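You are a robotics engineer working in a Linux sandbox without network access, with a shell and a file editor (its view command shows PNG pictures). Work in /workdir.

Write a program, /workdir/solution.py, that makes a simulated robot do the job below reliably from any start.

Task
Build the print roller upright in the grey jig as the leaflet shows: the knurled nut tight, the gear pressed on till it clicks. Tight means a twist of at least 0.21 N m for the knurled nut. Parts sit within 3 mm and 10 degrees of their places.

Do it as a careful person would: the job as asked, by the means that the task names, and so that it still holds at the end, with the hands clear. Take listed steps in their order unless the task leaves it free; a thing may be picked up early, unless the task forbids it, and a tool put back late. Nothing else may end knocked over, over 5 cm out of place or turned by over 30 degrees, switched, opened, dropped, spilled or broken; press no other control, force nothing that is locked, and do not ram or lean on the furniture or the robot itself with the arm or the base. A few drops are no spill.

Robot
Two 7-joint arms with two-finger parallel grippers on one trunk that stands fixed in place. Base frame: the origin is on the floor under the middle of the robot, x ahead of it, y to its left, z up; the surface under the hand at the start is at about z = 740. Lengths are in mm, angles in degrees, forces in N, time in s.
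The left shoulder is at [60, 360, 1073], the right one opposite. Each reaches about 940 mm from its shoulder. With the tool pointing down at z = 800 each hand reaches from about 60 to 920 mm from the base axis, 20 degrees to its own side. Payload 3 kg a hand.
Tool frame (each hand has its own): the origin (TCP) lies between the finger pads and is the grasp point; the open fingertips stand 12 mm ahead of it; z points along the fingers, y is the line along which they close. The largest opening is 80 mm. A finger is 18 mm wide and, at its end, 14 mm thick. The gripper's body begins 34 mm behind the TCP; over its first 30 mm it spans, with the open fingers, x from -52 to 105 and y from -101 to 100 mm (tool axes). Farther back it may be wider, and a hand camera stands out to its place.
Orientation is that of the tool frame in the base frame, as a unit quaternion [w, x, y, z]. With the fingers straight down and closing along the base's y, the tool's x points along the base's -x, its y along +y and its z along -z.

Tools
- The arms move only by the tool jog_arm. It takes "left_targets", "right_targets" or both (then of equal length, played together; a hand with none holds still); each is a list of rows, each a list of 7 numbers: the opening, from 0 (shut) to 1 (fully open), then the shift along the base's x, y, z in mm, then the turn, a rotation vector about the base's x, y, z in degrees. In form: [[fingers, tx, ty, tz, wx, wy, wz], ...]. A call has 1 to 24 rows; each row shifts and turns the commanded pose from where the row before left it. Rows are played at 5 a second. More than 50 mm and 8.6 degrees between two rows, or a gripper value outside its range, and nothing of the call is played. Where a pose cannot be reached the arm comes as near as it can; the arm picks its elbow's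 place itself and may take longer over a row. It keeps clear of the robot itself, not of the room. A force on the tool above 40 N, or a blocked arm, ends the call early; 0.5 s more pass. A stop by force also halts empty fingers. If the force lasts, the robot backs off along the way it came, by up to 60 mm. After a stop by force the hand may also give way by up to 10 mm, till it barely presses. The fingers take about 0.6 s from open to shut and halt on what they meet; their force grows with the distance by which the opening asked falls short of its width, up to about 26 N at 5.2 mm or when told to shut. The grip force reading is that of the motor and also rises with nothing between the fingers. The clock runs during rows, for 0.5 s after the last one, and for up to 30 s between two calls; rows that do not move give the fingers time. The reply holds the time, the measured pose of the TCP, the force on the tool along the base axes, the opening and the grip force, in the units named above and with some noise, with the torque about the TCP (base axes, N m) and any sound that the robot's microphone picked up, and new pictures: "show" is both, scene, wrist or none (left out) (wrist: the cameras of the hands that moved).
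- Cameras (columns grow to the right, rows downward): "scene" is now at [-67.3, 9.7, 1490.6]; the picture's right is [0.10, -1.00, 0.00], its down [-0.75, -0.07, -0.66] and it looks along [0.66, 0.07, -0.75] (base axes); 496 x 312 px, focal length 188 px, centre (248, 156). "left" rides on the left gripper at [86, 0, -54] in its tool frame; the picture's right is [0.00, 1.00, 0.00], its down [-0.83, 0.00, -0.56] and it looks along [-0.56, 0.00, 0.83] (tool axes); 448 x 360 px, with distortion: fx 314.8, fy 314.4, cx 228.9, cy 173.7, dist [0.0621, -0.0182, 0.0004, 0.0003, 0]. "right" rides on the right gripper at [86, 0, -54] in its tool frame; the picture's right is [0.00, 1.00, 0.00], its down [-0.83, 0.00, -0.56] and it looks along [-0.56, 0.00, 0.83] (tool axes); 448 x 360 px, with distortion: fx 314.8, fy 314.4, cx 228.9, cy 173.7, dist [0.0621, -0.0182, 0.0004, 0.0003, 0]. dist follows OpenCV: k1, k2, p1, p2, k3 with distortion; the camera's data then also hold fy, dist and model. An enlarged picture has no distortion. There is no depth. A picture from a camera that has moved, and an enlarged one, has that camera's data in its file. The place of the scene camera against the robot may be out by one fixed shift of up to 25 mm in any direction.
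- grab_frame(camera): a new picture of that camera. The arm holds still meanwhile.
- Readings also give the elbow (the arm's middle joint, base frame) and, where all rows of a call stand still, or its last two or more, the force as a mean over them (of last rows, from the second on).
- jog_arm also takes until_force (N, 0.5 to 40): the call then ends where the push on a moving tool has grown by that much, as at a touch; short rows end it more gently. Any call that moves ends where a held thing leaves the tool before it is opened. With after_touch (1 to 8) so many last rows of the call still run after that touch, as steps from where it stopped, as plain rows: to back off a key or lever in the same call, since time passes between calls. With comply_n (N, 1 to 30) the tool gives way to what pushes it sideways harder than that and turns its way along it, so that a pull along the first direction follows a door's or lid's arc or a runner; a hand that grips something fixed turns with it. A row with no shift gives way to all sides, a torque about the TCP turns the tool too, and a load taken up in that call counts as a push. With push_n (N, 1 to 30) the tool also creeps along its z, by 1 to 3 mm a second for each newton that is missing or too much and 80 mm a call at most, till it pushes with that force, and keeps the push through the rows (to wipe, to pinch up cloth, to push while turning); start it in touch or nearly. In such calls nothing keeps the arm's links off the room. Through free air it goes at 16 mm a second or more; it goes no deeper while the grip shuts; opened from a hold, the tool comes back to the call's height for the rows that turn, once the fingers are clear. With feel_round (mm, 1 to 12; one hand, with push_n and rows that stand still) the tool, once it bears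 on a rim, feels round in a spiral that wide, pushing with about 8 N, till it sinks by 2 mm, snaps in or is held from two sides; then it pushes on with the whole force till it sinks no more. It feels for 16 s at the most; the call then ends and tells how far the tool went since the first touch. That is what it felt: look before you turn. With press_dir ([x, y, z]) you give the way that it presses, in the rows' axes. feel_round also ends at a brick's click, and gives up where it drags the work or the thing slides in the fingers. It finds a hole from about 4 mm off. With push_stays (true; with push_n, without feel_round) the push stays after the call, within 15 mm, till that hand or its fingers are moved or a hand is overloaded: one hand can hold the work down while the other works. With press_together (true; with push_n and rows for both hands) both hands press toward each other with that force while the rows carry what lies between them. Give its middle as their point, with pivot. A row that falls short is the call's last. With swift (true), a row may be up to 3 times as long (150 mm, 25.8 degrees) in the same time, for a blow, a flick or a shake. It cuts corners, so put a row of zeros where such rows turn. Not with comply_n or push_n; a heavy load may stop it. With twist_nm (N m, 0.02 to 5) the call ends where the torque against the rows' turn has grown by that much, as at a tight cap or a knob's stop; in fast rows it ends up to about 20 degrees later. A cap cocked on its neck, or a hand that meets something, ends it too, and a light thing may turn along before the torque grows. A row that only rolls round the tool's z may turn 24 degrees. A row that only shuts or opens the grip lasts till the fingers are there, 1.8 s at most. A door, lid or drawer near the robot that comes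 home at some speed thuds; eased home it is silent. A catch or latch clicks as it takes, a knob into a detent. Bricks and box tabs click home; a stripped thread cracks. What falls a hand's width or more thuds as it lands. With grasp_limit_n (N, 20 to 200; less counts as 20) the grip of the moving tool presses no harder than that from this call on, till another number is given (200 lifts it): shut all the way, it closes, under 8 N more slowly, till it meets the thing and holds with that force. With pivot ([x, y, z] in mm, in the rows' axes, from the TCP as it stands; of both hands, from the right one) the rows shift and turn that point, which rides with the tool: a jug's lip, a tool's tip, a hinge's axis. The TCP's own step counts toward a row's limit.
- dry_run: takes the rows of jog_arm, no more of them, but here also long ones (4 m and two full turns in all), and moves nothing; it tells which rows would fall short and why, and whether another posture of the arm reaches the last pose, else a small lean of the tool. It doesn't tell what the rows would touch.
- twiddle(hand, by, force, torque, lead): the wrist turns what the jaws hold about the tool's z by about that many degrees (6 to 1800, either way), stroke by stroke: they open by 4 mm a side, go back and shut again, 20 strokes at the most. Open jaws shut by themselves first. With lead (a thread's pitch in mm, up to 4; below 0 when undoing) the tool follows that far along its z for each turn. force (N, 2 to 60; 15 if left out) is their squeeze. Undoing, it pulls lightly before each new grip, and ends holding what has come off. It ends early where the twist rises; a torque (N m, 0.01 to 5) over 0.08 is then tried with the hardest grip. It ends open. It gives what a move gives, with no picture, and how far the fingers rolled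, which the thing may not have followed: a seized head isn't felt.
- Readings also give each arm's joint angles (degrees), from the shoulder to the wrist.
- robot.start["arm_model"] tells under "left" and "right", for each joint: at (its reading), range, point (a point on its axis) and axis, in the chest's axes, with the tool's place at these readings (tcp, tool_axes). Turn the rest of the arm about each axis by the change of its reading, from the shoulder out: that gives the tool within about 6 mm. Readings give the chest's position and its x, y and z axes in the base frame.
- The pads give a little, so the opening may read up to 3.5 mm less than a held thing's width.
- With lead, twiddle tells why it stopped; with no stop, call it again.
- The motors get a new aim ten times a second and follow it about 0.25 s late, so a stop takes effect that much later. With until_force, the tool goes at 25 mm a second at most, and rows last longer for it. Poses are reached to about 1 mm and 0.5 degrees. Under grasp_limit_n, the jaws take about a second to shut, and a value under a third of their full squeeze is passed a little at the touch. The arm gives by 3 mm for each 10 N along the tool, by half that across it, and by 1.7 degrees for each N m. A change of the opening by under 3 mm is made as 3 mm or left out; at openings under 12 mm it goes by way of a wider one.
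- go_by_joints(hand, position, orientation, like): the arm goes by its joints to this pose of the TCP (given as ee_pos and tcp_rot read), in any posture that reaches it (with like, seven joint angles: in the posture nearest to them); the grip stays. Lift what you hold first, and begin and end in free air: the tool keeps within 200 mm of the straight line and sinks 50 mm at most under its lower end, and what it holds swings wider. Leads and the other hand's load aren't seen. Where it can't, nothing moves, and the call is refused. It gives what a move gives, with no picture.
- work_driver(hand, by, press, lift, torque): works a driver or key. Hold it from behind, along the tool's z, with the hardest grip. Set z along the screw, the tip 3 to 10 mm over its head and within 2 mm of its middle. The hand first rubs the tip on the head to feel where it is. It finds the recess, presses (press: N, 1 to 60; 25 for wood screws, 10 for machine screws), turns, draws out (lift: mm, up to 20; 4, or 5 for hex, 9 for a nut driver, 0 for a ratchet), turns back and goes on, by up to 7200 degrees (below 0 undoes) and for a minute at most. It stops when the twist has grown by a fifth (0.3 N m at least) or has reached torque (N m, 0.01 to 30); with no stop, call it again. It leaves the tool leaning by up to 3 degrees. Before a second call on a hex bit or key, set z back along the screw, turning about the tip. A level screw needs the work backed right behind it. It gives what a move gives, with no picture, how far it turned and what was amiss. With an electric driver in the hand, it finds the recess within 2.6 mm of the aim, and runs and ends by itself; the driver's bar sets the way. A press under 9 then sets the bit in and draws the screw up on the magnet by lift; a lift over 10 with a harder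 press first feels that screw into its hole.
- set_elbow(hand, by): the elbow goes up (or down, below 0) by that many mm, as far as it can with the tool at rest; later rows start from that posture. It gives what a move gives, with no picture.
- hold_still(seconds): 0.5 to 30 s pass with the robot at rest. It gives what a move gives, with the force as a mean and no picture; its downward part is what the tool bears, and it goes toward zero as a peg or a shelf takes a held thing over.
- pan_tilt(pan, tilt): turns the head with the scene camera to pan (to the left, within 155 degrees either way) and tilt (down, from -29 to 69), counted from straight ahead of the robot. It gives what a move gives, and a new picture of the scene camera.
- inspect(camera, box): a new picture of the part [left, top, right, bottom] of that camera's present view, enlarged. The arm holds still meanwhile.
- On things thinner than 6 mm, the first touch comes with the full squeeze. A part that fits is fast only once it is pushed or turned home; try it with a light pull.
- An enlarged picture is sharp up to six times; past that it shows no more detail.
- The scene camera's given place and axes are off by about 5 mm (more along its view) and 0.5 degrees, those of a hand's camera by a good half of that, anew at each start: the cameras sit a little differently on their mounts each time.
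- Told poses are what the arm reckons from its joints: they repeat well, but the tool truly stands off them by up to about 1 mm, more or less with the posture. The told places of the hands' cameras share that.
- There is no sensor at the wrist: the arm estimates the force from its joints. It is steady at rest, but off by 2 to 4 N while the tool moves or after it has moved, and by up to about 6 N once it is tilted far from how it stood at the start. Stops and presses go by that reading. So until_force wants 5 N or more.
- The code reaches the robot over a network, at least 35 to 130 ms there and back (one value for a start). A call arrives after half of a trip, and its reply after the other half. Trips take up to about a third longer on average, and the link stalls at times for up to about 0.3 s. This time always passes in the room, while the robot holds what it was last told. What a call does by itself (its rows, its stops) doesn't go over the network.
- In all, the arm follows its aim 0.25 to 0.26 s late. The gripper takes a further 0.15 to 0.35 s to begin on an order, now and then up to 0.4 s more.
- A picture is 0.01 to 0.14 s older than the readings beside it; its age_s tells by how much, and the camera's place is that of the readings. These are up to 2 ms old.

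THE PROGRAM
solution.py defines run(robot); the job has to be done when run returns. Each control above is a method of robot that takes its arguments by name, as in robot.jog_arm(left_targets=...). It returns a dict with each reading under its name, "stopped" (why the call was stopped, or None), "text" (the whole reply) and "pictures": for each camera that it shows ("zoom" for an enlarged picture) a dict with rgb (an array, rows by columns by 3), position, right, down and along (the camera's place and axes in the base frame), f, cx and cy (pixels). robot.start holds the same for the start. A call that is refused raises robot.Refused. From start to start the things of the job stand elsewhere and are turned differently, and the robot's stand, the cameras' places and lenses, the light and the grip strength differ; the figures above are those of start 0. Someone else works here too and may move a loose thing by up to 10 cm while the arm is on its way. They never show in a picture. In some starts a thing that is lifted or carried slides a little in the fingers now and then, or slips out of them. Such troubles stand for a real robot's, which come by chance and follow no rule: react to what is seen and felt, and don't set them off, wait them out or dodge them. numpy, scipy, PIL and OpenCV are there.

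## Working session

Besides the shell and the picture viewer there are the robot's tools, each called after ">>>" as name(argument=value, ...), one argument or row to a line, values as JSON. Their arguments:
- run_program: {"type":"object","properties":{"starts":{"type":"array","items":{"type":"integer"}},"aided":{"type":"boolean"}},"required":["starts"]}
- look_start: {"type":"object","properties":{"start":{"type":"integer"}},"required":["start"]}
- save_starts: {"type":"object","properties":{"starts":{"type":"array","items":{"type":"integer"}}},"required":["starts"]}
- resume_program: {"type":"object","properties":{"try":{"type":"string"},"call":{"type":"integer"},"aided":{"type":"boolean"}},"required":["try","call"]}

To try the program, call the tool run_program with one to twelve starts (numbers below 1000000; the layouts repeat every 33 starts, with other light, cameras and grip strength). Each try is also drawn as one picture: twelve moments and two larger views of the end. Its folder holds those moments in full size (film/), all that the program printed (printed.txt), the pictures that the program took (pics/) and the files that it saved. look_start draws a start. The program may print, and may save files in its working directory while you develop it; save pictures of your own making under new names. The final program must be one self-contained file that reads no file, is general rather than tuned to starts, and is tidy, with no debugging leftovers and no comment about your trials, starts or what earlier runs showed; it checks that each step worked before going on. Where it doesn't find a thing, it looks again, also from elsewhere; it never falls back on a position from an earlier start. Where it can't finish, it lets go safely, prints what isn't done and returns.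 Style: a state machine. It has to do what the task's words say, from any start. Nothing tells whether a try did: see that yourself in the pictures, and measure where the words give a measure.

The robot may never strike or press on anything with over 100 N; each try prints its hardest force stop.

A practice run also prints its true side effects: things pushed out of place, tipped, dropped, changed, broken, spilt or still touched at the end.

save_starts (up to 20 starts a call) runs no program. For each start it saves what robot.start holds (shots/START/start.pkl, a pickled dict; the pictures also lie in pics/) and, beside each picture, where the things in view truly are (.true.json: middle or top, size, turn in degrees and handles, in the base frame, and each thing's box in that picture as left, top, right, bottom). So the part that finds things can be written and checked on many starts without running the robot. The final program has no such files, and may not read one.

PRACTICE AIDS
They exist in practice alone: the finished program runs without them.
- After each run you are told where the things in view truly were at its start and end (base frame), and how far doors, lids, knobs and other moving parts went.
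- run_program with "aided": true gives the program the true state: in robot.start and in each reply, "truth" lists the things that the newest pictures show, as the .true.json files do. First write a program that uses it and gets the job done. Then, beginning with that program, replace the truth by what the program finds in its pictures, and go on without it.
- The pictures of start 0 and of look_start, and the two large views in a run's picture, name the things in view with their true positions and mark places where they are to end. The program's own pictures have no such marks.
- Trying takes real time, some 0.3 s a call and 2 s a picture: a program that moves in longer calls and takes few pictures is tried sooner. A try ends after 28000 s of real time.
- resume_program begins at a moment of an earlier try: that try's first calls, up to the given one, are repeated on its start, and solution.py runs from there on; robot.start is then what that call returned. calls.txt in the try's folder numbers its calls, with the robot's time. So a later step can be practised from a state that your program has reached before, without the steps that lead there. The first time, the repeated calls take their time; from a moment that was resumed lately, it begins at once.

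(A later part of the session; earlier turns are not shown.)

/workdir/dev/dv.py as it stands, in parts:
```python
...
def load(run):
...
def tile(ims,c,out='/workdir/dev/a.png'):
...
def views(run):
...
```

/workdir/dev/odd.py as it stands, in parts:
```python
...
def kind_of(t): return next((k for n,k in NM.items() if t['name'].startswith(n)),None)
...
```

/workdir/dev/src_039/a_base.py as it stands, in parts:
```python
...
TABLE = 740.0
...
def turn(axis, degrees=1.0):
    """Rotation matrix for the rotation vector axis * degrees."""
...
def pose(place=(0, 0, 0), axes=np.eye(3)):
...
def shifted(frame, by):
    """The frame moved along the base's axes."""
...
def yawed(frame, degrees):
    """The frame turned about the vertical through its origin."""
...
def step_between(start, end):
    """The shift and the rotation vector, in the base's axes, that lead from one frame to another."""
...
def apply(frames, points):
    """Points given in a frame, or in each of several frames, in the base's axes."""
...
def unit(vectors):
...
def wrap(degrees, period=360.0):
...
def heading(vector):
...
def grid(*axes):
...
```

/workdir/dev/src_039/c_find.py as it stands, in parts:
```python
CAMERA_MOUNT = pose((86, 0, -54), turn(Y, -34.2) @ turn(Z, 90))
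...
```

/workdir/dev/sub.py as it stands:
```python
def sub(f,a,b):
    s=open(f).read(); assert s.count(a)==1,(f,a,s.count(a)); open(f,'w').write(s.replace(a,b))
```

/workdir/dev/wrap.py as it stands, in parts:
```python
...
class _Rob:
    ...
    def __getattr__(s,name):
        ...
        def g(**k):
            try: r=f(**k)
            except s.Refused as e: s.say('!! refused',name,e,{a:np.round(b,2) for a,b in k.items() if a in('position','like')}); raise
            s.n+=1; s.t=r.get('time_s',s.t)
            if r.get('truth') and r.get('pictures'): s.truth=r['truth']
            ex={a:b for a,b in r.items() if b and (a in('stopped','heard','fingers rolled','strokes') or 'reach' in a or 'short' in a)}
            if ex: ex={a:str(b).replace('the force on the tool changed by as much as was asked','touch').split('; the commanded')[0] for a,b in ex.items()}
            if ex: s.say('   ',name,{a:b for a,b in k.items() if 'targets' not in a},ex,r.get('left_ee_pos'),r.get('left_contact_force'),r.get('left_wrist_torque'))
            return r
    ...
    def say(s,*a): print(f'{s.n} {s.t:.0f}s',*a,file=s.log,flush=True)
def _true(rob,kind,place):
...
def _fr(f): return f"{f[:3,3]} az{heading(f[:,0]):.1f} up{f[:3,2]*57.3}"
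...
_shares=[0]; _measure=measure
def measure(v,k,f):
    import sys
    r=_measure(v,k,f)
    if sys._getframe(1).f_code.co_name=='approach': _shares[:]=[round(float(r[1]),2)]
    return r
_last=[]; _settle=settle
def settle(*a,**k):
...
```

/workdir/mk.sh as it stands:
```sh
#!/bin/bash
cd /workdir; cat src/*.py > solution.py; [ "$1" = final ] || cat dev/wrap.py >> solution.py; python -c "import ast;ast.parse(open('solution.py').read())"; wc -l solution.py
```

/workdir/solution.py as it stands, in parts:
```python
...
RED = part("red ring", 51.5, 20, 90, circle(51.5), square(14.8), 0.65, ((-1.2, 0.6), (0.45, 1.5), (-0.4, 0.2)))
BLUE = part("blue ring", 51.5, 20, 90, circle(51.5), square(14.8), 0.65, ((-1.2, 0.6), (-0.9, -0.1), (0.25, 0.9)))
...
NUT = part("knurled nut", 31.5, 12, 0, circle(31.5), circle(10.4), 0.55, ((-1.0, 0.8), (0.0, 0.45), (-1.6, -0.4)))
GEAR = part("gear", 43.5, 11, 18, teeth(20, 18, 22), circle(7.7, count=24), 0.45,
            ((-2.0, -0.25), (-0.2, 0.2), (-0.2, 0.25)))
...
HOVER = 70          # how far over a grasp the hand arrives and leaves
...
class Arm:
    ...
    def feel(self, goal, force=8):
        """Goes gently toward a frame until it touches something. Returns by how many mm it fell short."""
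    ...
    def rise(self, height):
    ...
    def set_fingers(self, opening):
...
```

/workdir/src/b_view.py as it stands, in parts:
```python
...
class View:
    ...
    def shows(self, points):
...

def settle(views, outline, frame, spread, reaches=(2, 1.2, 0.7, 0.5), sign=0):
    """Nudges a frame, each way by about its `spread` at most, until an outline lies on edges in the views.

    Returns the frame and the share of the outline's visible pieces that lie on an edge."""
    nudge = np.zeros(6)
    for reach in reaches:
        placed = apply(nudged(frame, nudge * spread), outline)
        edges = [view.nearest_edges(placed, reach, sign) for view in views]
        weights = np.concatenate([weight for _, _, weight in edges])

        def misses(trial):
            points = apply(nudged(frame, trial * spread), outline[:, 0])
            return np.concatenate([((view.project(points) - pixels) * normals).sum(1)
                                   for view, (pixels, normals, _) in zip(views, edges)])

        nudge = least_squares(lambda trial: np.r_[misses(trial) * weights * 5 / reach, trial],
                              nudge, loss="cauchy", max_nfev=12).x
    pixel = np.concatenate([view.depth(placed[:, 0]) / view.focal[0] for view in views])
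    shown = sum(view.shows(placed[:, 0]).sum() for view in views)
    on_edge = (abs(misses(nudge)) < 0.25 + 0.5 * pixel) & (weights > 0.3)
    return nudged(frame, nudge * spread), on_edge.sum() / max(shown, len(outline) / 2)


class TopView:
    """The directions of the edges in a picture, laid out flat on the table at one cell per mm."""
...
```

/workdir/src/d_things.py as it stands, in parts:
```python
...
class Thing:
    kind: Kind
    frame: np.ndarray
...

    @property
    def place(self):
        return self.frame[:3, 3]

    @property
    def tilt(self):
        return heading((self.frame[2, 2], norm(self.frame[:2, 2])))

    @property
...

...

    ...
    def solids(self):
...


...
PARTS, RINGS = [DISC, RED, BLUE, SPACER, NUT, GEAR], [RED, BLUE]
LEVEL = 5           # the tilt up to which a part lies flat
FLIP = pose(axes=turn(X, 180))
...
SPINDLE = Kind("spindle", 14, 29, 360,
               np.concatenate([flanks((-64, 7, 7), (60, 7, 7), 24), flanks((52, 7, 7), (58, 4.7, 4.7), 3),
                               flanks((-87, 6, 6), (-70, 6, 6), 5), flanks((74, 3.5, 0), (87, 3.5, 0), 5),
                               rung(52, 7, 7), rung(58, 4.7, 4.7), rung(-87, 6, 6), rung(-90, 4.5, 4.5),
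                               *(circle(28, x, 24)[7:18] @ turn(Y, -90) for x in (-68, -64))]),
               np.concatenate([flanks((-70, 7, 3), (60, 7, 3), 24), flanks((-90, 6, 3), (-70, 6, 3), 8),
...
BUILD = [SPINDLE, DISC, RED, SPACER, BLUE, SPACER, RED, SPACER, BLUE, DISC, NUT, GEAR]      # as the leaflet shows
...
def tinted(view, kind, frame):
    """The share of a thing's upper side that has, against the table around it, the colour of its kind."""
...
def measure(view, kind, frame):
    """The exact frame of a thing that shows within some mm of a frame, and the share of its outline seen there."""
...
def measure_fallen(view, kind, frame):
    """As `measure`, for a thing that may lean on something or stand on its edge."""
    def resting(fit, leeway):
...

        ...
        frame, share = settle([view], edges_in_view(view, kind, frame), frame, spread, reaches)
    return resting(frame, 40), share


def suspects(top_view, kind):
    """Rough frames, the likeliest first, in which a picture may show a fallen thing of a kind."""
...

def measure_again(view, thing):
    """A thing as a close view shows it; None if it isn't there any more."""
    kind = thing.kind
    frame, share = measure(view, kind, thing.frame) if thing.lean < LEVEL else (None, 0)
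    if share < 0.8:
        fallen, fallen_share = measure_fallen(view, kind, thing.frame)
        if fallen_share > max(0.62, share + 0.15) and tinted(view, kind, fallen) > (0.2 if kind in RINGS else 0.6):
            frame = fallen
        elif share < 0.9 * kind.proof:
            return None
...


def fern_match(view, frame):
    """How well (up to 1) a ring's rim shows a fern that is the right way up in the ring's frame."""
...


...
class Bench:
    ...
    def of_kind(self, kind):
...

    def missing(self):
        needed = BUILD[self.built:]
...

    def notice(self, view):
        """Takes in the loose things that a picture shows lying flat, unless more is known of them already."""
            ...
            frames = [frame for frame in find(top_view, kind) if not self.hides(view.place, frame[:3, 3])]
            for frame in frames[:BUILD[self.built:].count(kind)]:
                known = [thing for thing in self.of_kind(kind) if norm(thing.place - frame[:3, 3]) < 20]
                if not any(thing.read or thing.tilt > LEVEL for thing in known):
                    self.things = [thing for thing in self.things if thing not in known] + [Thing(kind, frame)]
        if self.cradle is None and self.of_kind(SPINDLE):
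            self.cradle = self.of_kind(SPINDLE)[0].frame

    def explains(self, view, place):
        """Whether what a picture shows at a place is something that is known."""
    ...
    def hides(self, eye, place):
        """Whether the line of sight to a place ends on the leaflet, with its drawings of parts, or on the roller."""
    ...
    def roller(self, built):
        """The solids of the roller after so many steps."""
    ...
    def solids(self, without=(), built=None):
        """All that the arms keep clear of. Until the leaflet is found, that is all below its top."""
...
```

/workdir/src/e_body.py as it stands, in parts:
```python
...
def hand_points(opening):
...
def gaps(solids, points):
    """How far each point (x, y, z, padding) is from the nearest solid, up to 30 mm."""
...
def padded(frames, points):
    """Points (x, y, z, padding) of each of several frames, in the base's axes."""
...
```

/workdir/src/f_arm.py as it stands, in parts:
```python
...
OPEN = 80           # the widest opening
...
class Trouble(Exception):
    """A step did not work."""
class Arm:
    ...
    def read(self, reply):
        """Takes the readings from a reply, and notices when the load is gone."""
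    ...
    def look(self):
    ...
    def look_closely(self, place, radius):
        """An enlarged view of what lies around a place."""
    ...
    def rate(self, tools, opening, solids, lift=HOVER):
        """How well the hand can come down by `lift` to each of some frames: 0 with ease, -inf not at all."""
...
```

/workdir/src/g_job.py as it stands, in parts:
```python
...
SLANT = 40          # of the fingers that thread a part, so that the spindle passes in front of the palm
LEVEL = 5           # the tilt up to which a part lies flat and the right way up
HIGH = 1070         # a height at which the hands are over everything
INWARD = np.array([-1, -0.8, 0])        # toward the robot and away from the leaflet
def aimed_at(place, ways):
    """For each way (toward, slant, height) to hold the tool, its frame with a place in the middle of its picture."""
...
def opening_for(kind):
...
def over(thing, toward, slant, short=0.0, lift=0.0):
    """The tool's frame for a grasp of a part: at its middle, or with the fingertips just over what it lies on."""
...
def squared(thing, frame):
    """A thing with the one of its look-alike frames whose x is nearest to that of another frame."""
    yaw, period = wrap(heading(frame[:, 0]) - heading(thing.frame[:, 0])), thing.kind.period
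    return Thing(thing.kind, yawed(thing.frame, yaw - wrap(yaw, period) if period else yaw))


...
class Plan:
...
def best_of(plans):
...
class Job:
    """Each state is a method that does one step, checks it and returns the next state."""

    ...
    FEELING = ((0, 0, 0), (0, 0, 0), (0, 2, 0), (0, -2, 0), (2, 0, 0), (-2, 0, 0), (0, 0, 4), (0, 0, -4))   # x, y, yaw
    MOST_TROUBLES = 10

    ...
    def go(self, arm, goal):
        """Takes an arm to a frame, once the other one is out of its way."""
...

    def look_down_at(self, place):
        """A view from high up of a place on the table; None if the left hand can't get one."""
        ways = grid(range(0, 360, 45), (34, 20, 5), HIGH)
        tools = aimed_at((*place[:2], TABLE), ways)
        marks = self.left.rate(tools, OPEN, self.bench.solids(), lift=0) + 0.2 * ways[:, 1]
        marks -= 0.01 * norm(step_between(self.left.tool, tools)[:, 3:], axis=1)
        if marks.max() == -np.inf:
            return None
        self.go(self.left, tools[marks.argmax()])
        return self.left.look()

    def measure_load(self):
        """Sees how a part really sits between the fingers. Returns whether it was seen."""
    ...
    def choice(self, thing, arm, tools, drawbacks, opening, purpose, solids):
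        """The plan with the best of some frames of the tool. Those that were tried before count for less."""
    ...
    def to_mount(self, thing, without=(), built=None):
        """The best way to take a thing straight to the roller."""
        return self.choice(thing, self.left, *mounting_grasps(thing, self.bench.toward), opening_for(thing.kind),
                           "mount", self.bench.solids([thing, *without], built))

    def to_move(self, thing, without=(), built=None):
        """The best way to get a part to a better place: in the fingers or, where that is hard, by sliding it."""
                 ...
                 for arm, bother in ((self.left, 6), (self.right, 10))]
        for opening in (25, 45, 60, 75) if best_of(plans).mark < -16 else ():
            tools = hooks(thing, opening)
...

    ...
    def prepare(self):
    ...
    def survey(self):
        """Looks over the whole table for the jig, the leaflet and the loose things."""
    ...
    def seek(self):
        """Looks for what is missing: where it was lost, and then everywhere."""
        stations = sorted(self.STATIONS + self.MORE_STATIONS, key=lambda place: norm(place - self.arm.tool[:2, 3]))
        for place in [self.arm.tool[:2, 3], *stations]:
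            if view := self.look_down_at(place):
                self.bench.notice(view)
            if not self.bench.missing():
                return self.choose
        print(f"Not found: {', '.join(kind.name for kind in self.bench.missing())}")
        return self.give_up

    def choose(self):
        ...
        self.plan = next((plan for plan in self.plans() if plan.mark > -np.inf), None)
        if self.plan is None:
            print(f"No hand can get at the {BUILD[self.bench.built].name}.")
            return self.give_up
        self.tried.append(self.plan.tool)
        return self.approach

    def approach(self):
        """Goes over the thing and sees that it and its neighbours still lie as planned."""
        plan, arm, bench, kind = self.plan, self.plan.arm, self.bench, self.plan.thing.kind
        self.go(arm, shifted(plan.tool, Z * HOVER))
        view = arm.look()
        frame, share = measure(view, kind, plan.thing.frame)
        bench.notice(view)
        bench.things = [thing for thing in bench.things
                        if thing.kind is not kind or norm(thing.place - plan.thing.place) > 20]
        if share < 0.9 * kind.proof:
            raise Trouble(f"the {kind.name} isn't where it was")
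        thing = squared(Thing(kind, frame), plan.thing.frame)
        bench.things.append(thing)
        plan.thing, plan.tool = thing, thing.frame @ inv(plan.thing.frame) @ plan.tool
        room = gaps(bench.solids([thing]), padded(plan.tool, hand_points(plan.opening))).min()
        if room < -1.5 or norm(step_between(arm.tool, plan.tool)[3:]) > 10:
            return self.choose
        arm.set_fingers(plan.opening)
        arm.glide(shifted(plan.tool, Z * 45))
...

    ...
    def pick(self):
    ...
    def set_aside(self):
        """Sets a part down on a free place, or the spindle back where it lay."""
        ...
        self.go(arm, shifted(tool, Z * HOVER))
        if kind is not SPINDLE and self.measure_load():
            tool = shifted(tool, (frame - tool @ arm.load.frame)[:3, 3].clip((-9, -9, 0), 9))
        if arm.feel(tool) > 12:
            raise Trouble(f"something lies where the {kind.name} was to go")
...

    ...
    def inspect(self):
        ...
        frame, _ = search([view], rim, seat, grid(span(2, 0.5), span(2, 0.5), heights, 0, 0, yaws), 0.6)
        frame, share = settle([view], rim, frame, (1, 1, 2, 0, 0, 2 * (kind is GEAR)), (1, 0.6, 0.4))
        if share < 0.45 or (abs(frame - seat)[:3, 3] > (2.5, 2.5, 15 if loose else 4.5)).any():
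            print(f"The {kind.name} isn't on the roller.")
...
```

```bash
cd /workdir && python - <<'E'
import sys; sys.path.insert(0,'dev')
from sub import sub
f='src/d_things.py'
sub(f,'''    @property
    def lean(self):
        return min(self.tilt, 180 - self.tilt)

''','')
sub(f,'''    frame, share = measure(view, kind, thing.frame) if thing.lean < LEVEL else (None, 0)
''','''    frame, share = measure(view, kind, thing.frame)
''')
sub(f,''' and tinted(view, kind, fallen) > (0.2 if kind in RINGS else 0.6):''',':')
sub(f,'''    return resting(frame, 40), share
''','''    return resting(frame, 40), share * (tinted(view, kind, frame) > (0.2 if kind in RINGS else 0.5))
''')
f='src/g_job.py'
sub(f,'LEVEL = 5           # the tilt up to which a part lies flat and the right way up\n','')
sub(f,'''    yaw, period = wrap(heading(frame[:, 0]) - heading(thing.frame[:, 0])), thing.kind.period
    return Thing(thing.kind, yawed(thing.frame, yaw - wrap(yaw, period) if period else yaw))
''','''    yaw, period = heading(frame[:3, 0] @ thing.frame[:3, :3]), thing.kind.period
    return Thing(thing.kind, thing.frame @ pose(axes=turn(Z, yaw - wrap(yaw, period) if period else yaw)), thing.read)
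''')
sub(f,'''    def look_down_at(self, place):
        """A view from high up of a place on the table; None if the left hand can't get one."""
        ways = grid(range(0, 360, 45), (34, 20, 5), HIGH)
        tools = aimed_at((*place[:2], TABLE), ways)
        marks = self.left.rate(tools, OPEN, self.bench.solids(), lift=0) + 0.2 * ways[:, 1]
        marks -= 0.01 * norm(step_between(self.left.tool, tools)[:, 3:], axis=1)
        if marks.max() == -np.inf:
            return None
        self.go(self.left, tools[marks.argmax()])
        return self.left.look()
''','''    def go_to_any(self, tools, drawbacks):
        """Takes the left hand to the best of some frames. Returns whether it reaches any."""
        marks = self.left.rate(tools, OPEN, self.bench.solids(), lift=0) - drawbacks
        marks -= 0.01 * norm(step_between(self.left.tool, tools)[:, 3:], axis=1)
        if marks.max() > -np.inf:
            self.go(self.left, tools[marks.argmax()])
        return marks.max() > -np.inf

    def look_down_at(self, place):
        """A view from high up of a place on the table; None if the left hand can't get one."""
        ways = grid(range(0, 360, 45), (34, 20, 5), HIGH)
        return self.left.look() if self.go_to_any(aimed_at((*place[:2], TABLE), ways), -0.2 * ways[:, 1]) else None

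    def look_for_fallen(self, view, kind):
        """Looks closely at what, in the present view, might be a thing that leans or stands on its edge."""
        frames = [frame for frame in suspects(TopView(view), kind) if not self.bench.explains(view, frame[:3, 3])]
        for frame in frames[:4]:
            zoom = self.left.look_closely(frame[:3, 3], 110 if kind is SPINDLE else 50)
            frame, share = measure_fallen(zoom, kind, frame)
            shows_face = abs(unit(zoom.place - frame[:3, 3]) @ frame[:3, 2]) > 0.2
            if share > 0.72 and shows_face and zoom.shows(apply(frame, kind.outline[:, 0])).mean() > 0.9:
                return self.bench.things.append(Thing(kind, frame))
''')
sub(f,'''        """The best way to take a thing straight to the roller."""
''','''        """The best way to take a thing straight to the roller."""
        if thing.kind in PARTS and thing.tilt > LEVEL:
            return Plan(thing, self.left, thing.frame, OPEN, "mount", -np.inf)
''')
sub(f,'''if best_of(plans).mark < -16 else ():''','''if best_of(plans).mark < -16 and abs(thing.frame[2, 2]) > 0.9 else ():''')
sub(f,'''        """Looks for what is missing: where it was lost, and then everywhere."""
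        stations = sorted(self.STATIONS + self.MORE_STATIONS, key=lambda place: norm(place - self.arm.tool[:2, 3]))
        for place in [self.arm.tool[:2, 3], *stations]:
            if view := self.look_down_at(place):
                self.bench.notice(view)
            if not self.bench.missing():
                return self.choose
        print(f"Not found: {', '.join(kind.name for kind in self.bench.missing())}")
        return self.give_up
''','''        """Looks for what is missing, from where it was lost outward: first lying flat, then also fallen askew."""
        bench, lost_at = self.bench, self.arm.tool[:2, 3]
        for stations, fallen_too in ((self.STATIONS, False), (self.STATIONS + self.MORE_STATIONS, True)):
            places = sorted([lost_at, *stations], key=lambda place: norm(place - lost_at))
            for view in filter(None, map(self.look_down_at, places)):
                bench.notice(view)
                for kind in bench.missing() if fallen_too else ():
                    self.look_for_fallen(view, kind)
                if not bench.missing():
                    return self.choose
        print(f"Not found: {', '.join(kind.name for kind in bench.missing())}")
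        return self.give_up
''')
sub(f,'''        self.tried.append(self.plan.tool)
        return self.approach
''','''        if self.plan.thing.kind in RINGS and not self.plan.thing.read:
            return self.read_print
        self.tried.append(self.plan.tool)
        return self.approach

    def read_print(self):
        """Sees from the ferns on a ring's rim which is its upper side, from up to three directions."""
        ring = self.plan.thing
        for towards in heading(self.left.tool[:, 0]) + np.arange(-45, 300, 30).reshape(3, 4):
            tools = aimed_at(ring.place, grid(towards, (-12, 0, 30), (950, 1010, HIGH)))
            eyes = (tools @ CAMERA_MOUNT)[:, :3, 3]
            steepness = abs(unit(eyes - ring.place) @ ring.frame[:3, 2])
            hidden = [self.bench.hides(eye, ring.place) for eye in eyes]
            if self.go_to_any(tools, np.where(hidden, np.inf, 10 * steepness + norm(eyes - ring.place, axis=1) / 100)):
                view = self.left.look_closely(ring.place, 45)
                frame, _ = measure_fallen(view, ring.kind, ring.frame)
                upright, flipped = fern_match(view, frame), fern_match(view, frame @ FLIP)
                if max(upright, flipped) > max(0.55, min(upright, flipped) + 0.12):
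                    ring.frame = ring.frame if upright > flipped else ring.frame @ FLIP
                    break
        ring.read = True
        return self.choose
''')
sub(f,'''        frame, share = measure(view, kind, plan.thing.frame)
        bench.notice(view)
        bench.things = [thing for thing in bench.things
                        if thing.kind is not kind or norm(thing.place - plan.thing.place) > 20]
        if share < 0.9 * kind.proof:
            raise Trouble(f"the {kind.name} isn't where it was")
        thing = squared(Thing(kind, frame), plan.thing.frame)
        bench.things.append(thing)
        plan.thing, plan.tool = thing, thing.frame @ inv(plan.thing.frame) @ plan.tool
        room = gaps(bench.solids([thing]), padded(plan.tool, hand_points(plan.opening))).min()
        if room < -1.5 or norm(step_between(arm.tool, plan.tool)[3:]) > 10:
            return self.choose
''','''        planned, seen = plan.thing, measure_again(view, plan.thing)
        bench.notice(view)
        bench.forget(planned)
        if seen is None:
            raise Trouble(f"the {planned.kind.name} isn't where it was")
        plan.thing = squared(seen, planned.frame)
        bench.things.append(plan.thing)
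        if plan.purpose == "mount":
            plan.tool = plan.thing.frame @ inv(planned.frame) @ plan.tool
        else:
            plan.tool = shifted(plan.tool, seen.place - planned.place - Z * (seen.depth - planned.depth))
        room = gaps(bench.solids([plan.thing]), padded(plan.tool, hand_points(plan.opening))).min()
        swung = seen.frame[:3, 2] @ planned.frame[:3, 2] < 0.94 or norm(step_between(arm.tool, plan.tool)[3:]) > 10
        if room < -1.5 or swung:
            return self.choose
''')
sub(f,"plan, arm, bench, kind = self.plan, self.plan.arm, self.bench, self.plan.thing.kind","plan, arm, bench = self.plan, self.plan.arm, self.bench")
sub(f,'''        if kind is not SPINDLE and self.measure_load():
            tool = shifted(tool, (frame - tool @ arm.load.frame)[:3, 3].clip((-9, -9, 0), 9))
''','')
f='src/d_things.py'
sub(f,'''            for frame in frames[:BUILD[self.built:].count(kind)]:
                known = [thing for thing in self.of_kind(kind) if norm(thing.place - frame[:3, 3]) < 20]
                if not any(thing.read or thing.tilt > LEVEL for thing in known):
                    self.things = [thing for thing in self.things if thing not in known] + [Thing(kind, frame)]
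''','''            for thing in (Thing(kind, frame) for frame in frames[:BUILD[self.built:].count(kind)]):
                if not any(known.read or known.tilt > LEVEL for known in self.alike(thing)):
                    self.forget(thing)
                    self.things.append(thing)
''')
sub(f,'''    def missing(self):''','''    def alike(self, thing):
        return [known for known in self.of_kind(thing.kind) if norm(known.place - thing.place) < 20]

    def forget(self, thing):
        self.things = [known for known in self.things if known not in self.alike(thing)]

    def missing(self):''')
E
cd dev; cat > t12.py <<'E'
# measure_again on flat parts in hover views of earlier runs
from odd import *
res={}
for r in sorted(glob.glob('/workdir/runs/03[6-9]_start*'))[int(sys.argv[1])::2]:
    r=os.path.basename(r); ns=[int(l.split()[0]) for l in open(f'/workdir/runs/{r}/log.txt') if 'approach pick' in l]
    V=views(r)
    for n in ns:
        v=[v for v in V if v.n<=n][-1]; tool=pose(v.place,v.axes.T)@inv(CAMERA_MOUNT)
        t=min((t for t in v.truth if kind_of(t)),key=lambda t:norm((t['centre']-tool[:3,3])[:2])); k=kind_of(t)
        if k is SPINDLE: continue
        f0=pose(np.array(t['centre'])+[2,-2,0],turn(Z,t['yaw']))
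        f,s=measure(v,k,f0); th=measure_again(v,Thing(k,f0)); res.setdefault(k.name,[]).append(s)
        if th is None or abs(th.frame-f).max()>1e-6: print(r,n,k.name,t['tilt'],round(s,2),round(measure_fallen(v,k,f0)[1],2),th and (round(th.tilt),th.place-t['centre']))
for k,x in res.items(): print(k,len(x),np.percentile(x,[0,10,50]))
E
(python t12.py 0 > o0.txt 2>&1 & python t12.py 1 > o1.txt 2>&1; wait); cat o0.txt o1.txt
```

```text
blue ring 48 [0.82 0.89 0.94]
white spacer 68 [0.94 1.   1.  ]
bearer disc 38 [0.88 0.94 1.  ]
red ring 49 [0.88 0.91 0.97]
knurled nut 23 [0.97 0.99 1.  ]
gear 25 [0.79 0.86 0.92]
blue ring 44 [0.75 0.86 0.96]
white spacer 65 [0.98 1.   1.  ]
bearer disc 38 [0.81 0.91 1.  ]
red ring 46 [0.82 0.91 0.99]
knurled nut 22 [0.99 0.99 1.  ]
gear 22 [0.81 0.86 0.91]
```

```bash
cd /workdir && python - <<'E'
import sys; sys.path.insert(0,'dev')
from sub import sub
f='src/d_things.py'
s=open(f).read()
a=s.index('def measure_again'); b=s.index('def fern_match')
s=s[:a]+'''def measure_again(view, thing):
    """A thing as a close view shows it; None if it isn't there any more."""
    flat, fallen = measure(view, thing.kind, thing.frame), measure_fallen(view, thing.kind, thing.frame)
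    frame, share = flat if flat[1] > max(0.6, fallen[1] - 0.2) else fallen
    upward = thing.frame[:3, 2] if thing.kind in RINGS else Z
    return Thing(thing.kind, frame if frame[:3, 2] @ upward > -0.2 else frame @ FLIP, thing.read) if share > 0.6 else None


'''+s[b:]
open(f,'w').write(s)
E
cd dev; cat > t13.py <<'E'
from dv import *
ims=[];res={}
for r in sorted(glob.glob('/workdir/runs/03[7-9]_start*')):
    r=os.path.basename(r); L=[l.split() for l in open(f'/workdir/runs/{r}/log.txt') if ' inspect ' in l and '!!' not in l]
    for l in L: res.setdefault(int(l[3]),[]).append(float(l[-1]))
    L=[l for l in L if float(l[-1])<0.72]
    if not L: continue
    V=views(r)
    for l in L:
        v=[v for v in V if v.n<=int(l[0])][-1]; im=cv2.resize(v.pic['rgb'][:,:,::-1],(280,225),interpolation=cv2.INTER_AREA); cv2.putText(im,f'{r} {l[3]} {l[-1]}',(2,12),0,0.45,(0,255,255)); ims.append(im)
tile(ims,6)
for k,x in res.items(): print(k,len(x),np.percentile(x,[0,10,50]))
E
python t13.py
```

```text
1 29 [0.67 0.71 0.77]
2 29 [0.85 0.92 1.  ]
3 29 [1. 1. 1.]
4 29 [0.92 0.96 1.  ]
5 29 [0.98 1.   1.  ]
6 29 [1. 1. 1.]
7 28 [0.9  0.99 1.  ]
8 28 [1. 1. 1.]
9 28 [0.85 0.9  0.9 ]
10 56 [0.5  0.57 0.78]
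11 56 [0.52 0.57 0.85]
12 28 [0.9  0.95 0.99]
```

View /workdir/dev/a.png

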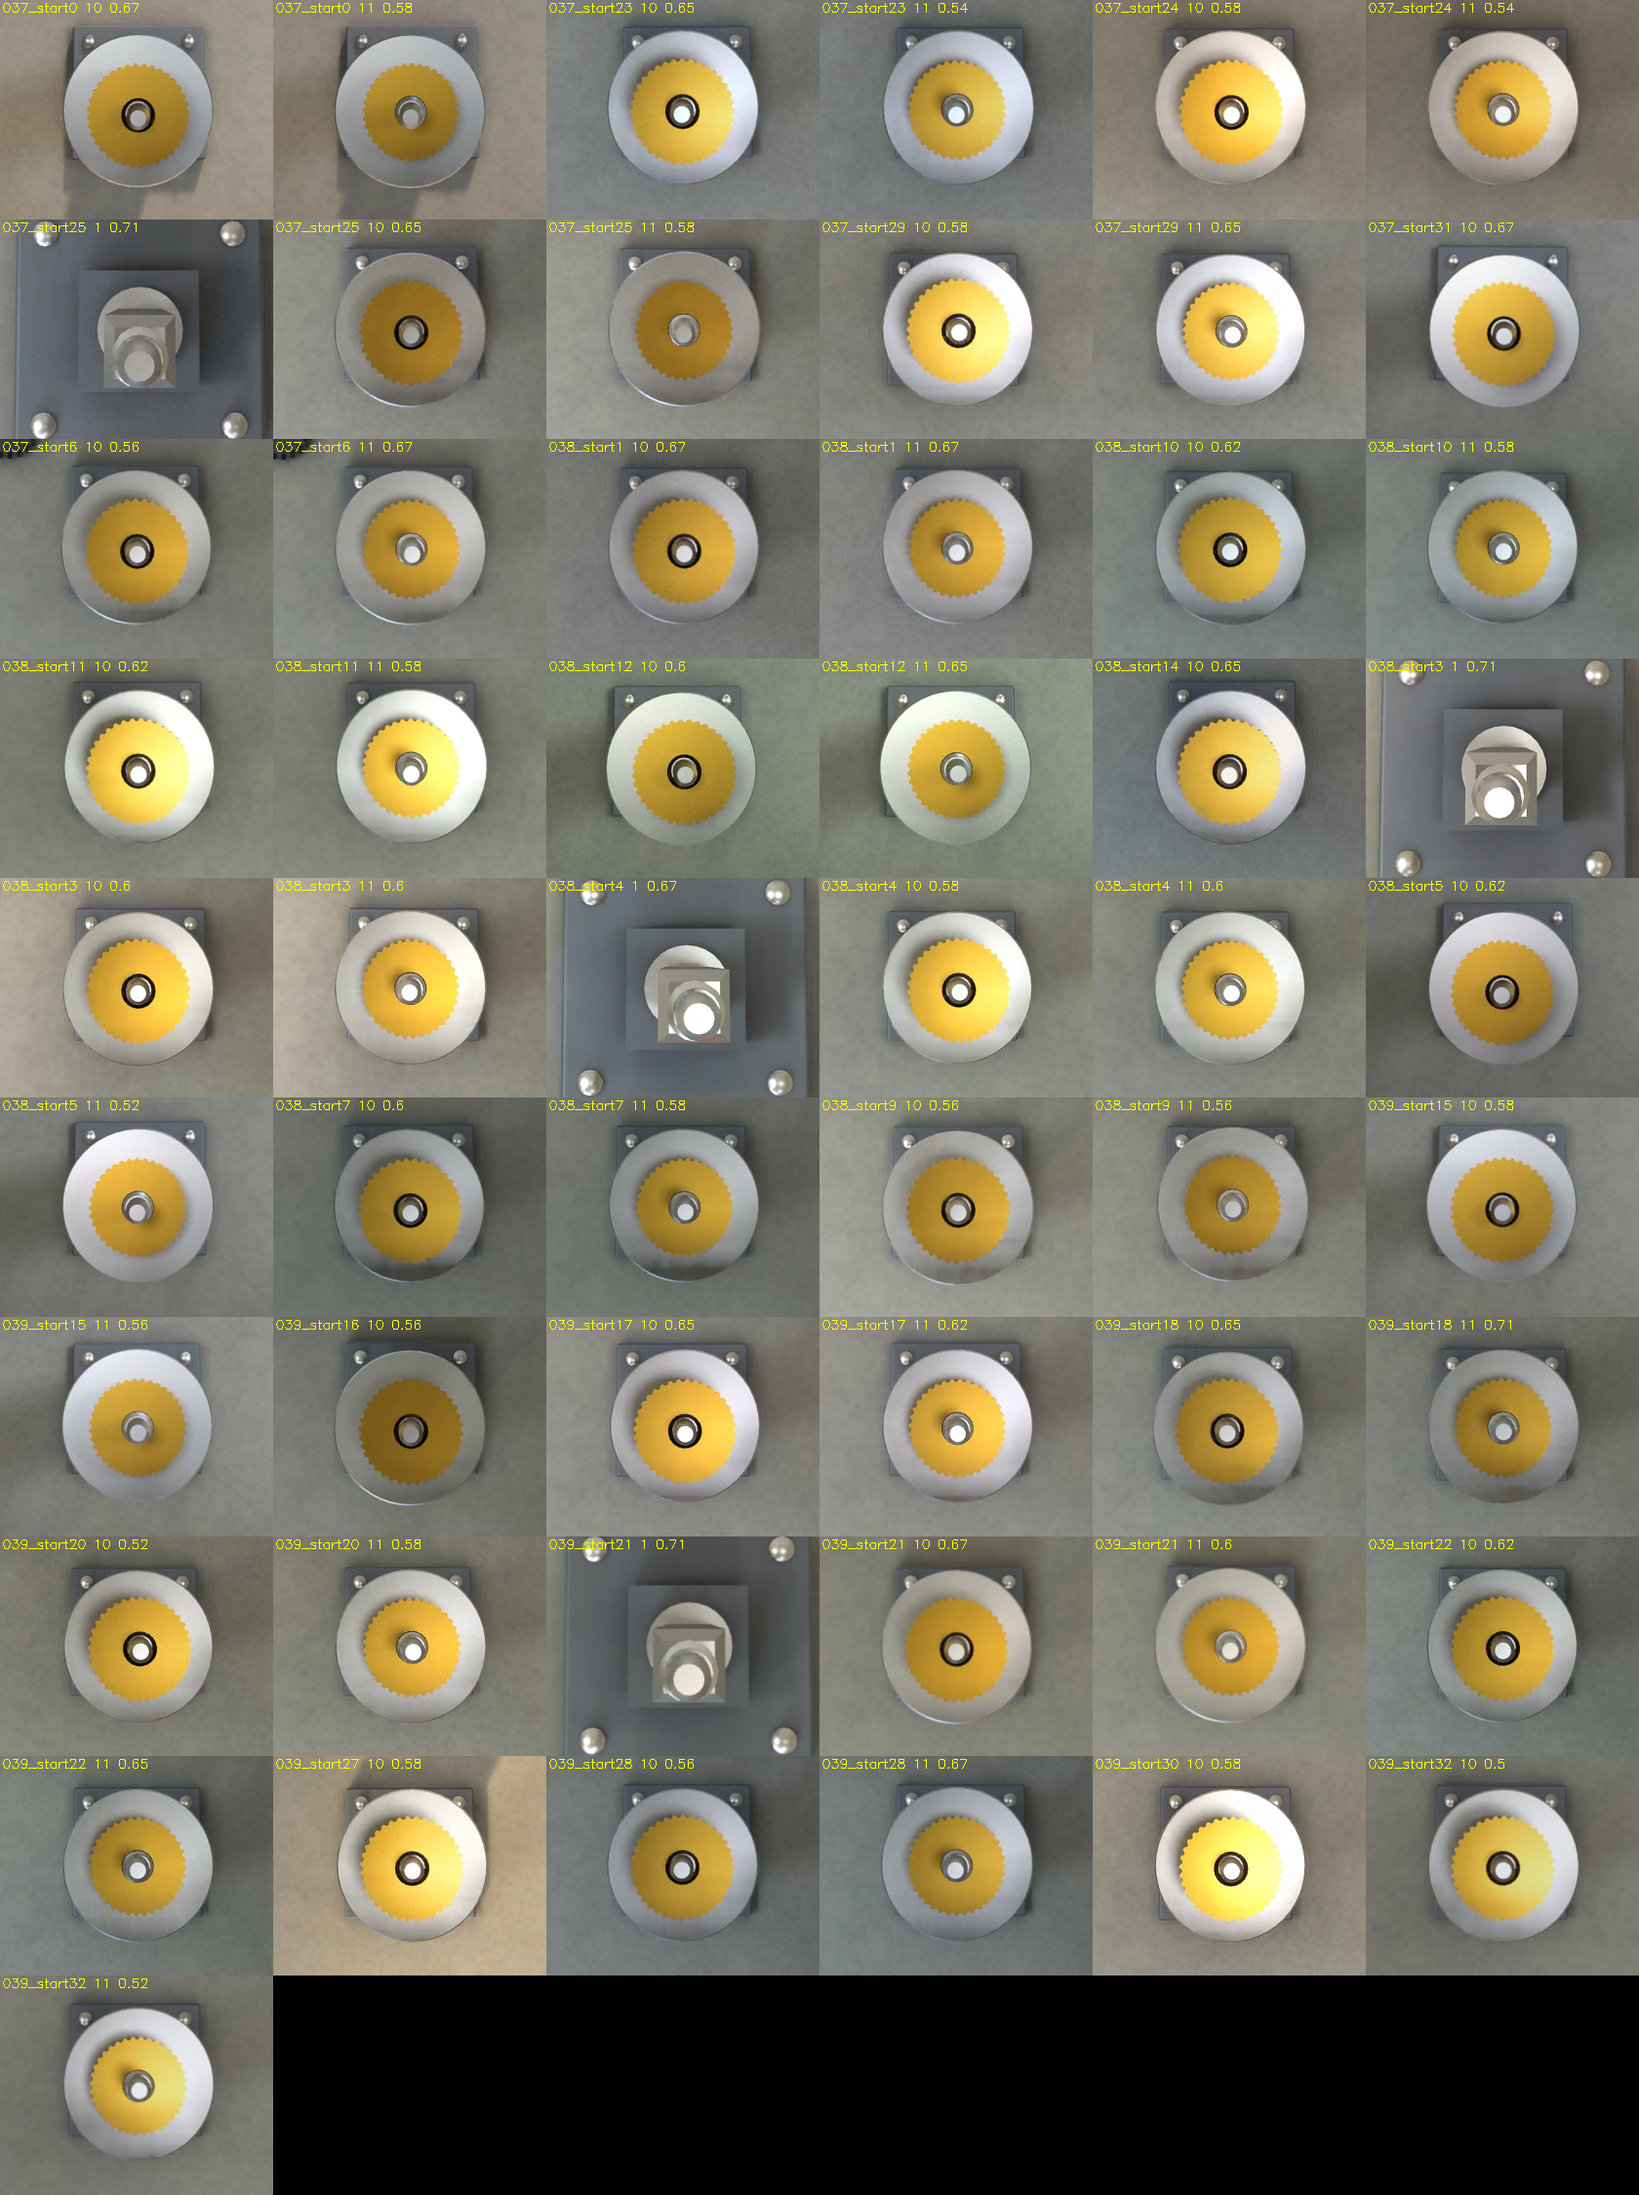

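```bash
cd /workdir && python - <<'E'
import sys; sys.path.insert(0,'dev')
from sub import sub
f='src/b_view.py'
sub(f,'reaches=(2, 1.2, 0.7, 0.5), sign=0):','reaches=(2, 1.2, 0.7, 0.5), sign=0, slack=0.25):')
sub(f,'< 0.25 + 0.5 * pixel','< slack + 0.5 * pixel')
sub(f,"visible pieces that lie on an edge.","visible pieces that lie within `slack` of an edge.")
f='src/g_job.py'
sub(f,'(1, 0.6, 0.4))\n        if share < 0.45','(1, 0.7), slack=0.55)\n        if share < 0.45')
sub(f,'MOST_TROUBLES = 10','MOST_TROUBLES, MOST_PLANS = 30, 90')
sub(f,'''        if self.plan is None:
''','''        if self.plan is None or len(self.tried) > self.MOST_PLANS:
''')
f='dev/wrap.py'
sub(f,'''    if sys._getframe(1).f_code.co_name=='approach': _shares[:]=[round(float(r[1]),2)]
    return r
''','''    if sys._getframe(1).f_code.co_name=='measure_again': _shares[:]=[round(float(r[1]),2)]
    return r
_mf=measure_fallen
def measure_fallen(v,k,f):
    import sys
    r=_mf(v,k,f); who=sys._getframe(1).f_code.co_name
    if who!='measure_again' or _shares[-1]<0.8: _R[0].say('   fallen',who,k.name,f'{r[1]:.2f} flat {_shares[-1]}',_fr(r[0]),*([f'fern {fern_match(v,r[0]):.2f} {fern_match(v,r[0]@FLIP):.2f}'] if who=='read_print' else []),_true(_R[0],k,r[0][:3,3]))
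    return r
''')
sub(f,"{a:b for a,b in k.items() if 'targets' not in a}","{a:b for a,b in k.items() if 'targets' not in a and a not in('like','orientation','position')}")
E
cat > dev/x_stage.py <<'E'

def run(robot):
    import pickle
    r=_Rob(robot); _R[:]=[r]
    try:
        j=Job(r); j.prepare(); j.survey(); b=j.bench; L=j.left
        rng=np.random.default_rng(int(b.jig[0,3]*1000))
        def take(t,slant):
            tools=np.array([over(t,a,slant,lift=0.5) for a in range(0,360,15)])
            j.plan=j.choice(t,L,tools,0,opening_for(t.kind),'set aside',b.solids([t]))
            if j.plan.mark<-8 or j.approach()!=j.pick: return False
            j.pick(); return True
        done=[]
        for what,kinds in (('flip',[RED,BLUE]),('flip',[NUT,GEAR]),('edge',PARTS),('lean',PARTS),('drop',[RED,BLUE]),('lean',PARTS)):
            parts=[t for t in b.things if t.kind in kinds and all(norm((t.place-d)[:2])>40 for d in done)]; rng.shuffle(parts)
            try:
                t=next((t for t in parts if take(t,-32 if what in('flip','edge') else 15)),None)
                if t is None: continue
                r.say('STAGE',what,t.kind.name)
                if what in('flip','edge'):
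                    L.load.frame=L.load.frame@FLIP; j.set_aside()
                    if what=='flip':
                        j.plan=j.to_move(b.things[-1])
                        if j.approach()==j.pick: j.pick(); j.set_aside()
                    done.append(b.things[-1].place)
                else:
                    s=[apply(b.jig,(-49,rng.uniform(-30,30),-35)),apply(b.jig,(rng.uniform(-30,30),-rng.uniform(25,50),-20)),None][rng.integers(3)]
                    if what=='drop': s=apply(b.jig,(rng.uniform(-150,0),rng.uniform(-100,30),60))
                    if s is None:
                        o=min((o for o in b.things if o.kind in PARTS and o.tilt<5),key=lambda o:norm(o.place[:2]-(520,120)))
                        s=o.place+turn(Z,rng.uniform(0,360))@X*(o.kind.width/2+0.2*t.kind.width)+Z*o.kind.height
                    tools=np.array([pose(s+Z*35,lean(a,sl)) for a in range(0,360,15) for sl in ((0,15) if what=='lean' else (50,))])
                    m=L.rate(tools,opening_for(t.kind),b.solids())
                    if m.max()<-20: j.set_aside(); continue
                    j.go(L,shifted(tools[m.argmax()],Z*HOVER)); L.feel(tools[m.argmax()]); L.set_fingers(opening_for(t.kind)); L.rise(L.tool[2,3]+HOVER); L.set_fingers(OPEN)
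                    b.things.append(Thing(t.kind,pose((*s[:2],760)))); done.append(s)
            except (Trouble,r.Refused) as e: r.say(e); j.arm.load=None; j.arm.rise(850); j.arm.set_fingers(OPEN)
        r.say('DATA'); b.things=[]; j.tried=[]; j.run()
    finally: pickle.dump(_views,open('views.pkl','wb'))
E
./mk.sh && cat dev/x_stage.py >> solution.py
```

```text
1461 solution.py
```

>>> run_program(
  starts=[34,37],
  aided=true,
)

```text
start 34: the program ran to its end; ended at 612 s after 348 calls; force stops 0; side effects: none; picture: runs/044_start34/film.png
truly, at the start (base frame, mm): square spindle middle [713.0, 320.0, 769.0], turned 0.0 degrees; bearer disc middle [403.0, 371.0, 744.0], turned 60.0 degrees; red print ring middle [439.0, 282.0, 750.0], turned 109.0 degrees; white spacer middle [615.0, 193.0, 744.0], turned -163.0 degrees; blue print ring middle [425.0, 114.0, 750.0], turned -42.0 degrees; white spacer middle [317.0, 152.0, 744.0], turned -136.0 degrees; red print ring middle [875.0, 23.0, 750.0], turned 48.0 degrees; white spacer middle [802.0, 140.0, 744.0], turned -136.0 degrees; blue print ring middle [520.0, 238.0, 750.0], turned 160.0 degrees; bearer disc middle [635.0, -14.0, 744.0], turned 102.0 degrees; knurled nut middle [501.0, 69.0, 746.0], turned 13.0 degrees; black drive gear middle [286.0, 221.0, 745.0], turned -22.0 degrees; leaflet middle [732.0, 467.0, 873.0], turned 4.0 degrees
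truly, at the end (base frame, mm): square spindle middle [713.0, 320.0, 769.0], turned 0.0 degrees; bearer disc middle [328.0, 309.0, 767.0], turned 0.0 degrees; red print ring middle [439.0, 282.0, 750.0], turned 109.0 degrees; blue print ring middle [372.0, 20.0, 750.0], turned -163.0 degrees; white spacer middle [715.0, 130.0, 753.0], turned 163.0 degrees; red print ring middle [875.0, 23.0, 750.0], turned 48.0 degrees; white spacer middle [802.0, 140.0, 744.0], turned -136.0 degrees; blue print ring middle [566.0, 228.0, 750.0], turned 131.0 degrees; bearer disc middle [635.0, -14.0, 744.0], turned 102.0 degrees; knurled nut middle [501.0, 69.0, 746.0], turned 13.0 degrees; black drive gear middle [423.0, 173.0, 745.0], turned -65.0 degrees
Not found: bearer disc
Not done: spindle, bearer disc, red ring, white spacer, blue ring, white spacer, red ring, white spacer, blue ring, bearer disc, knurled nut, gear

start 37: the program ran to its end; ended at 961 s after 513 calls; force stops 0; side effects: none; picture: runs/044_start37/film.png
truly, at the start (base frame, mm): square spindle middle [713.0, 320.0, 769.0], turned 0.0 degrees; bearer disc middle [489.0, 127.0, 744.0], turned 69.0 degrees; red print ring middle [384.0, 183.0, 750.0], turned -167.0 degrees; white spacer middle [314.0, 168.0, 744.0], turned 158.0 degrees; blue print ring middle [607.0, 243.0, 750.0], turned -23.0 degrees; white spacer middle [355.0, 256.0, 744.0], turned -36.0 degrees; red print ring middle [733.0, 55.0, 750.0], turned -104.0 degrees; white spacer middle [833.0, 230.0, 744.0], turned 29.0 degrees; blue print ring middle [649.0, -3.0, 750.0], turned -39.0 degrees; bearer disc middle [503.0, 23.0, 744.0], turned -111.0 degrees; knurled nut middle [610.0, 125.0, 746.0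], turned 102.0 degrees; black drive gear middle [484.0, 243.0, 745.0], turned 110.0 degrees; leaflet middle [664.0, 457.0, 873.0], turned 1.0 degrees
truly, at the end (base frame, mm): square spindle middle [715.0, 185.0, 840.0], turned 0.0 degrees; bearer disc middle [715.0, 185.0, 780.0], turned 90.0 degrees; red print ring middle [381.0, 94.0, 750.0], turned -101.0 degrees; white spacer middle [520.0, 161.0, 744.0], turned 55.0 degrees; blue print ring middle [601.0, 269.0, 750.0], turned -132.0 degrees; white spacer middle [398.0, -78.0, 744.0], turned -52.0 degrees; red print ring middle [733.0, 55.0, 750.0], turned -104.0 degrees; white spacer middle [350.0, 222.0, 744.0], turned 28.0 degrees; blue print ring middle [649.0, -3.0, 750.0], turned -39.0 degrees; bearer disc middle [513.0, -2.0, 767.0], turned -76.0 degrees; black drive gear middle [484.0, 243.0, 745.0], turned 110.0 degrees; leaflet middle [664.0, 457.0, 873.0], turned 1.0 degrees
The bearer disc isn't on the roller.
Not found: bearer disc
Not done: bearer disc, red ring, white spacer, blue ring, white spacer, red ring, white spacer, blue ring, bearer disc, knurled nut, gear
```

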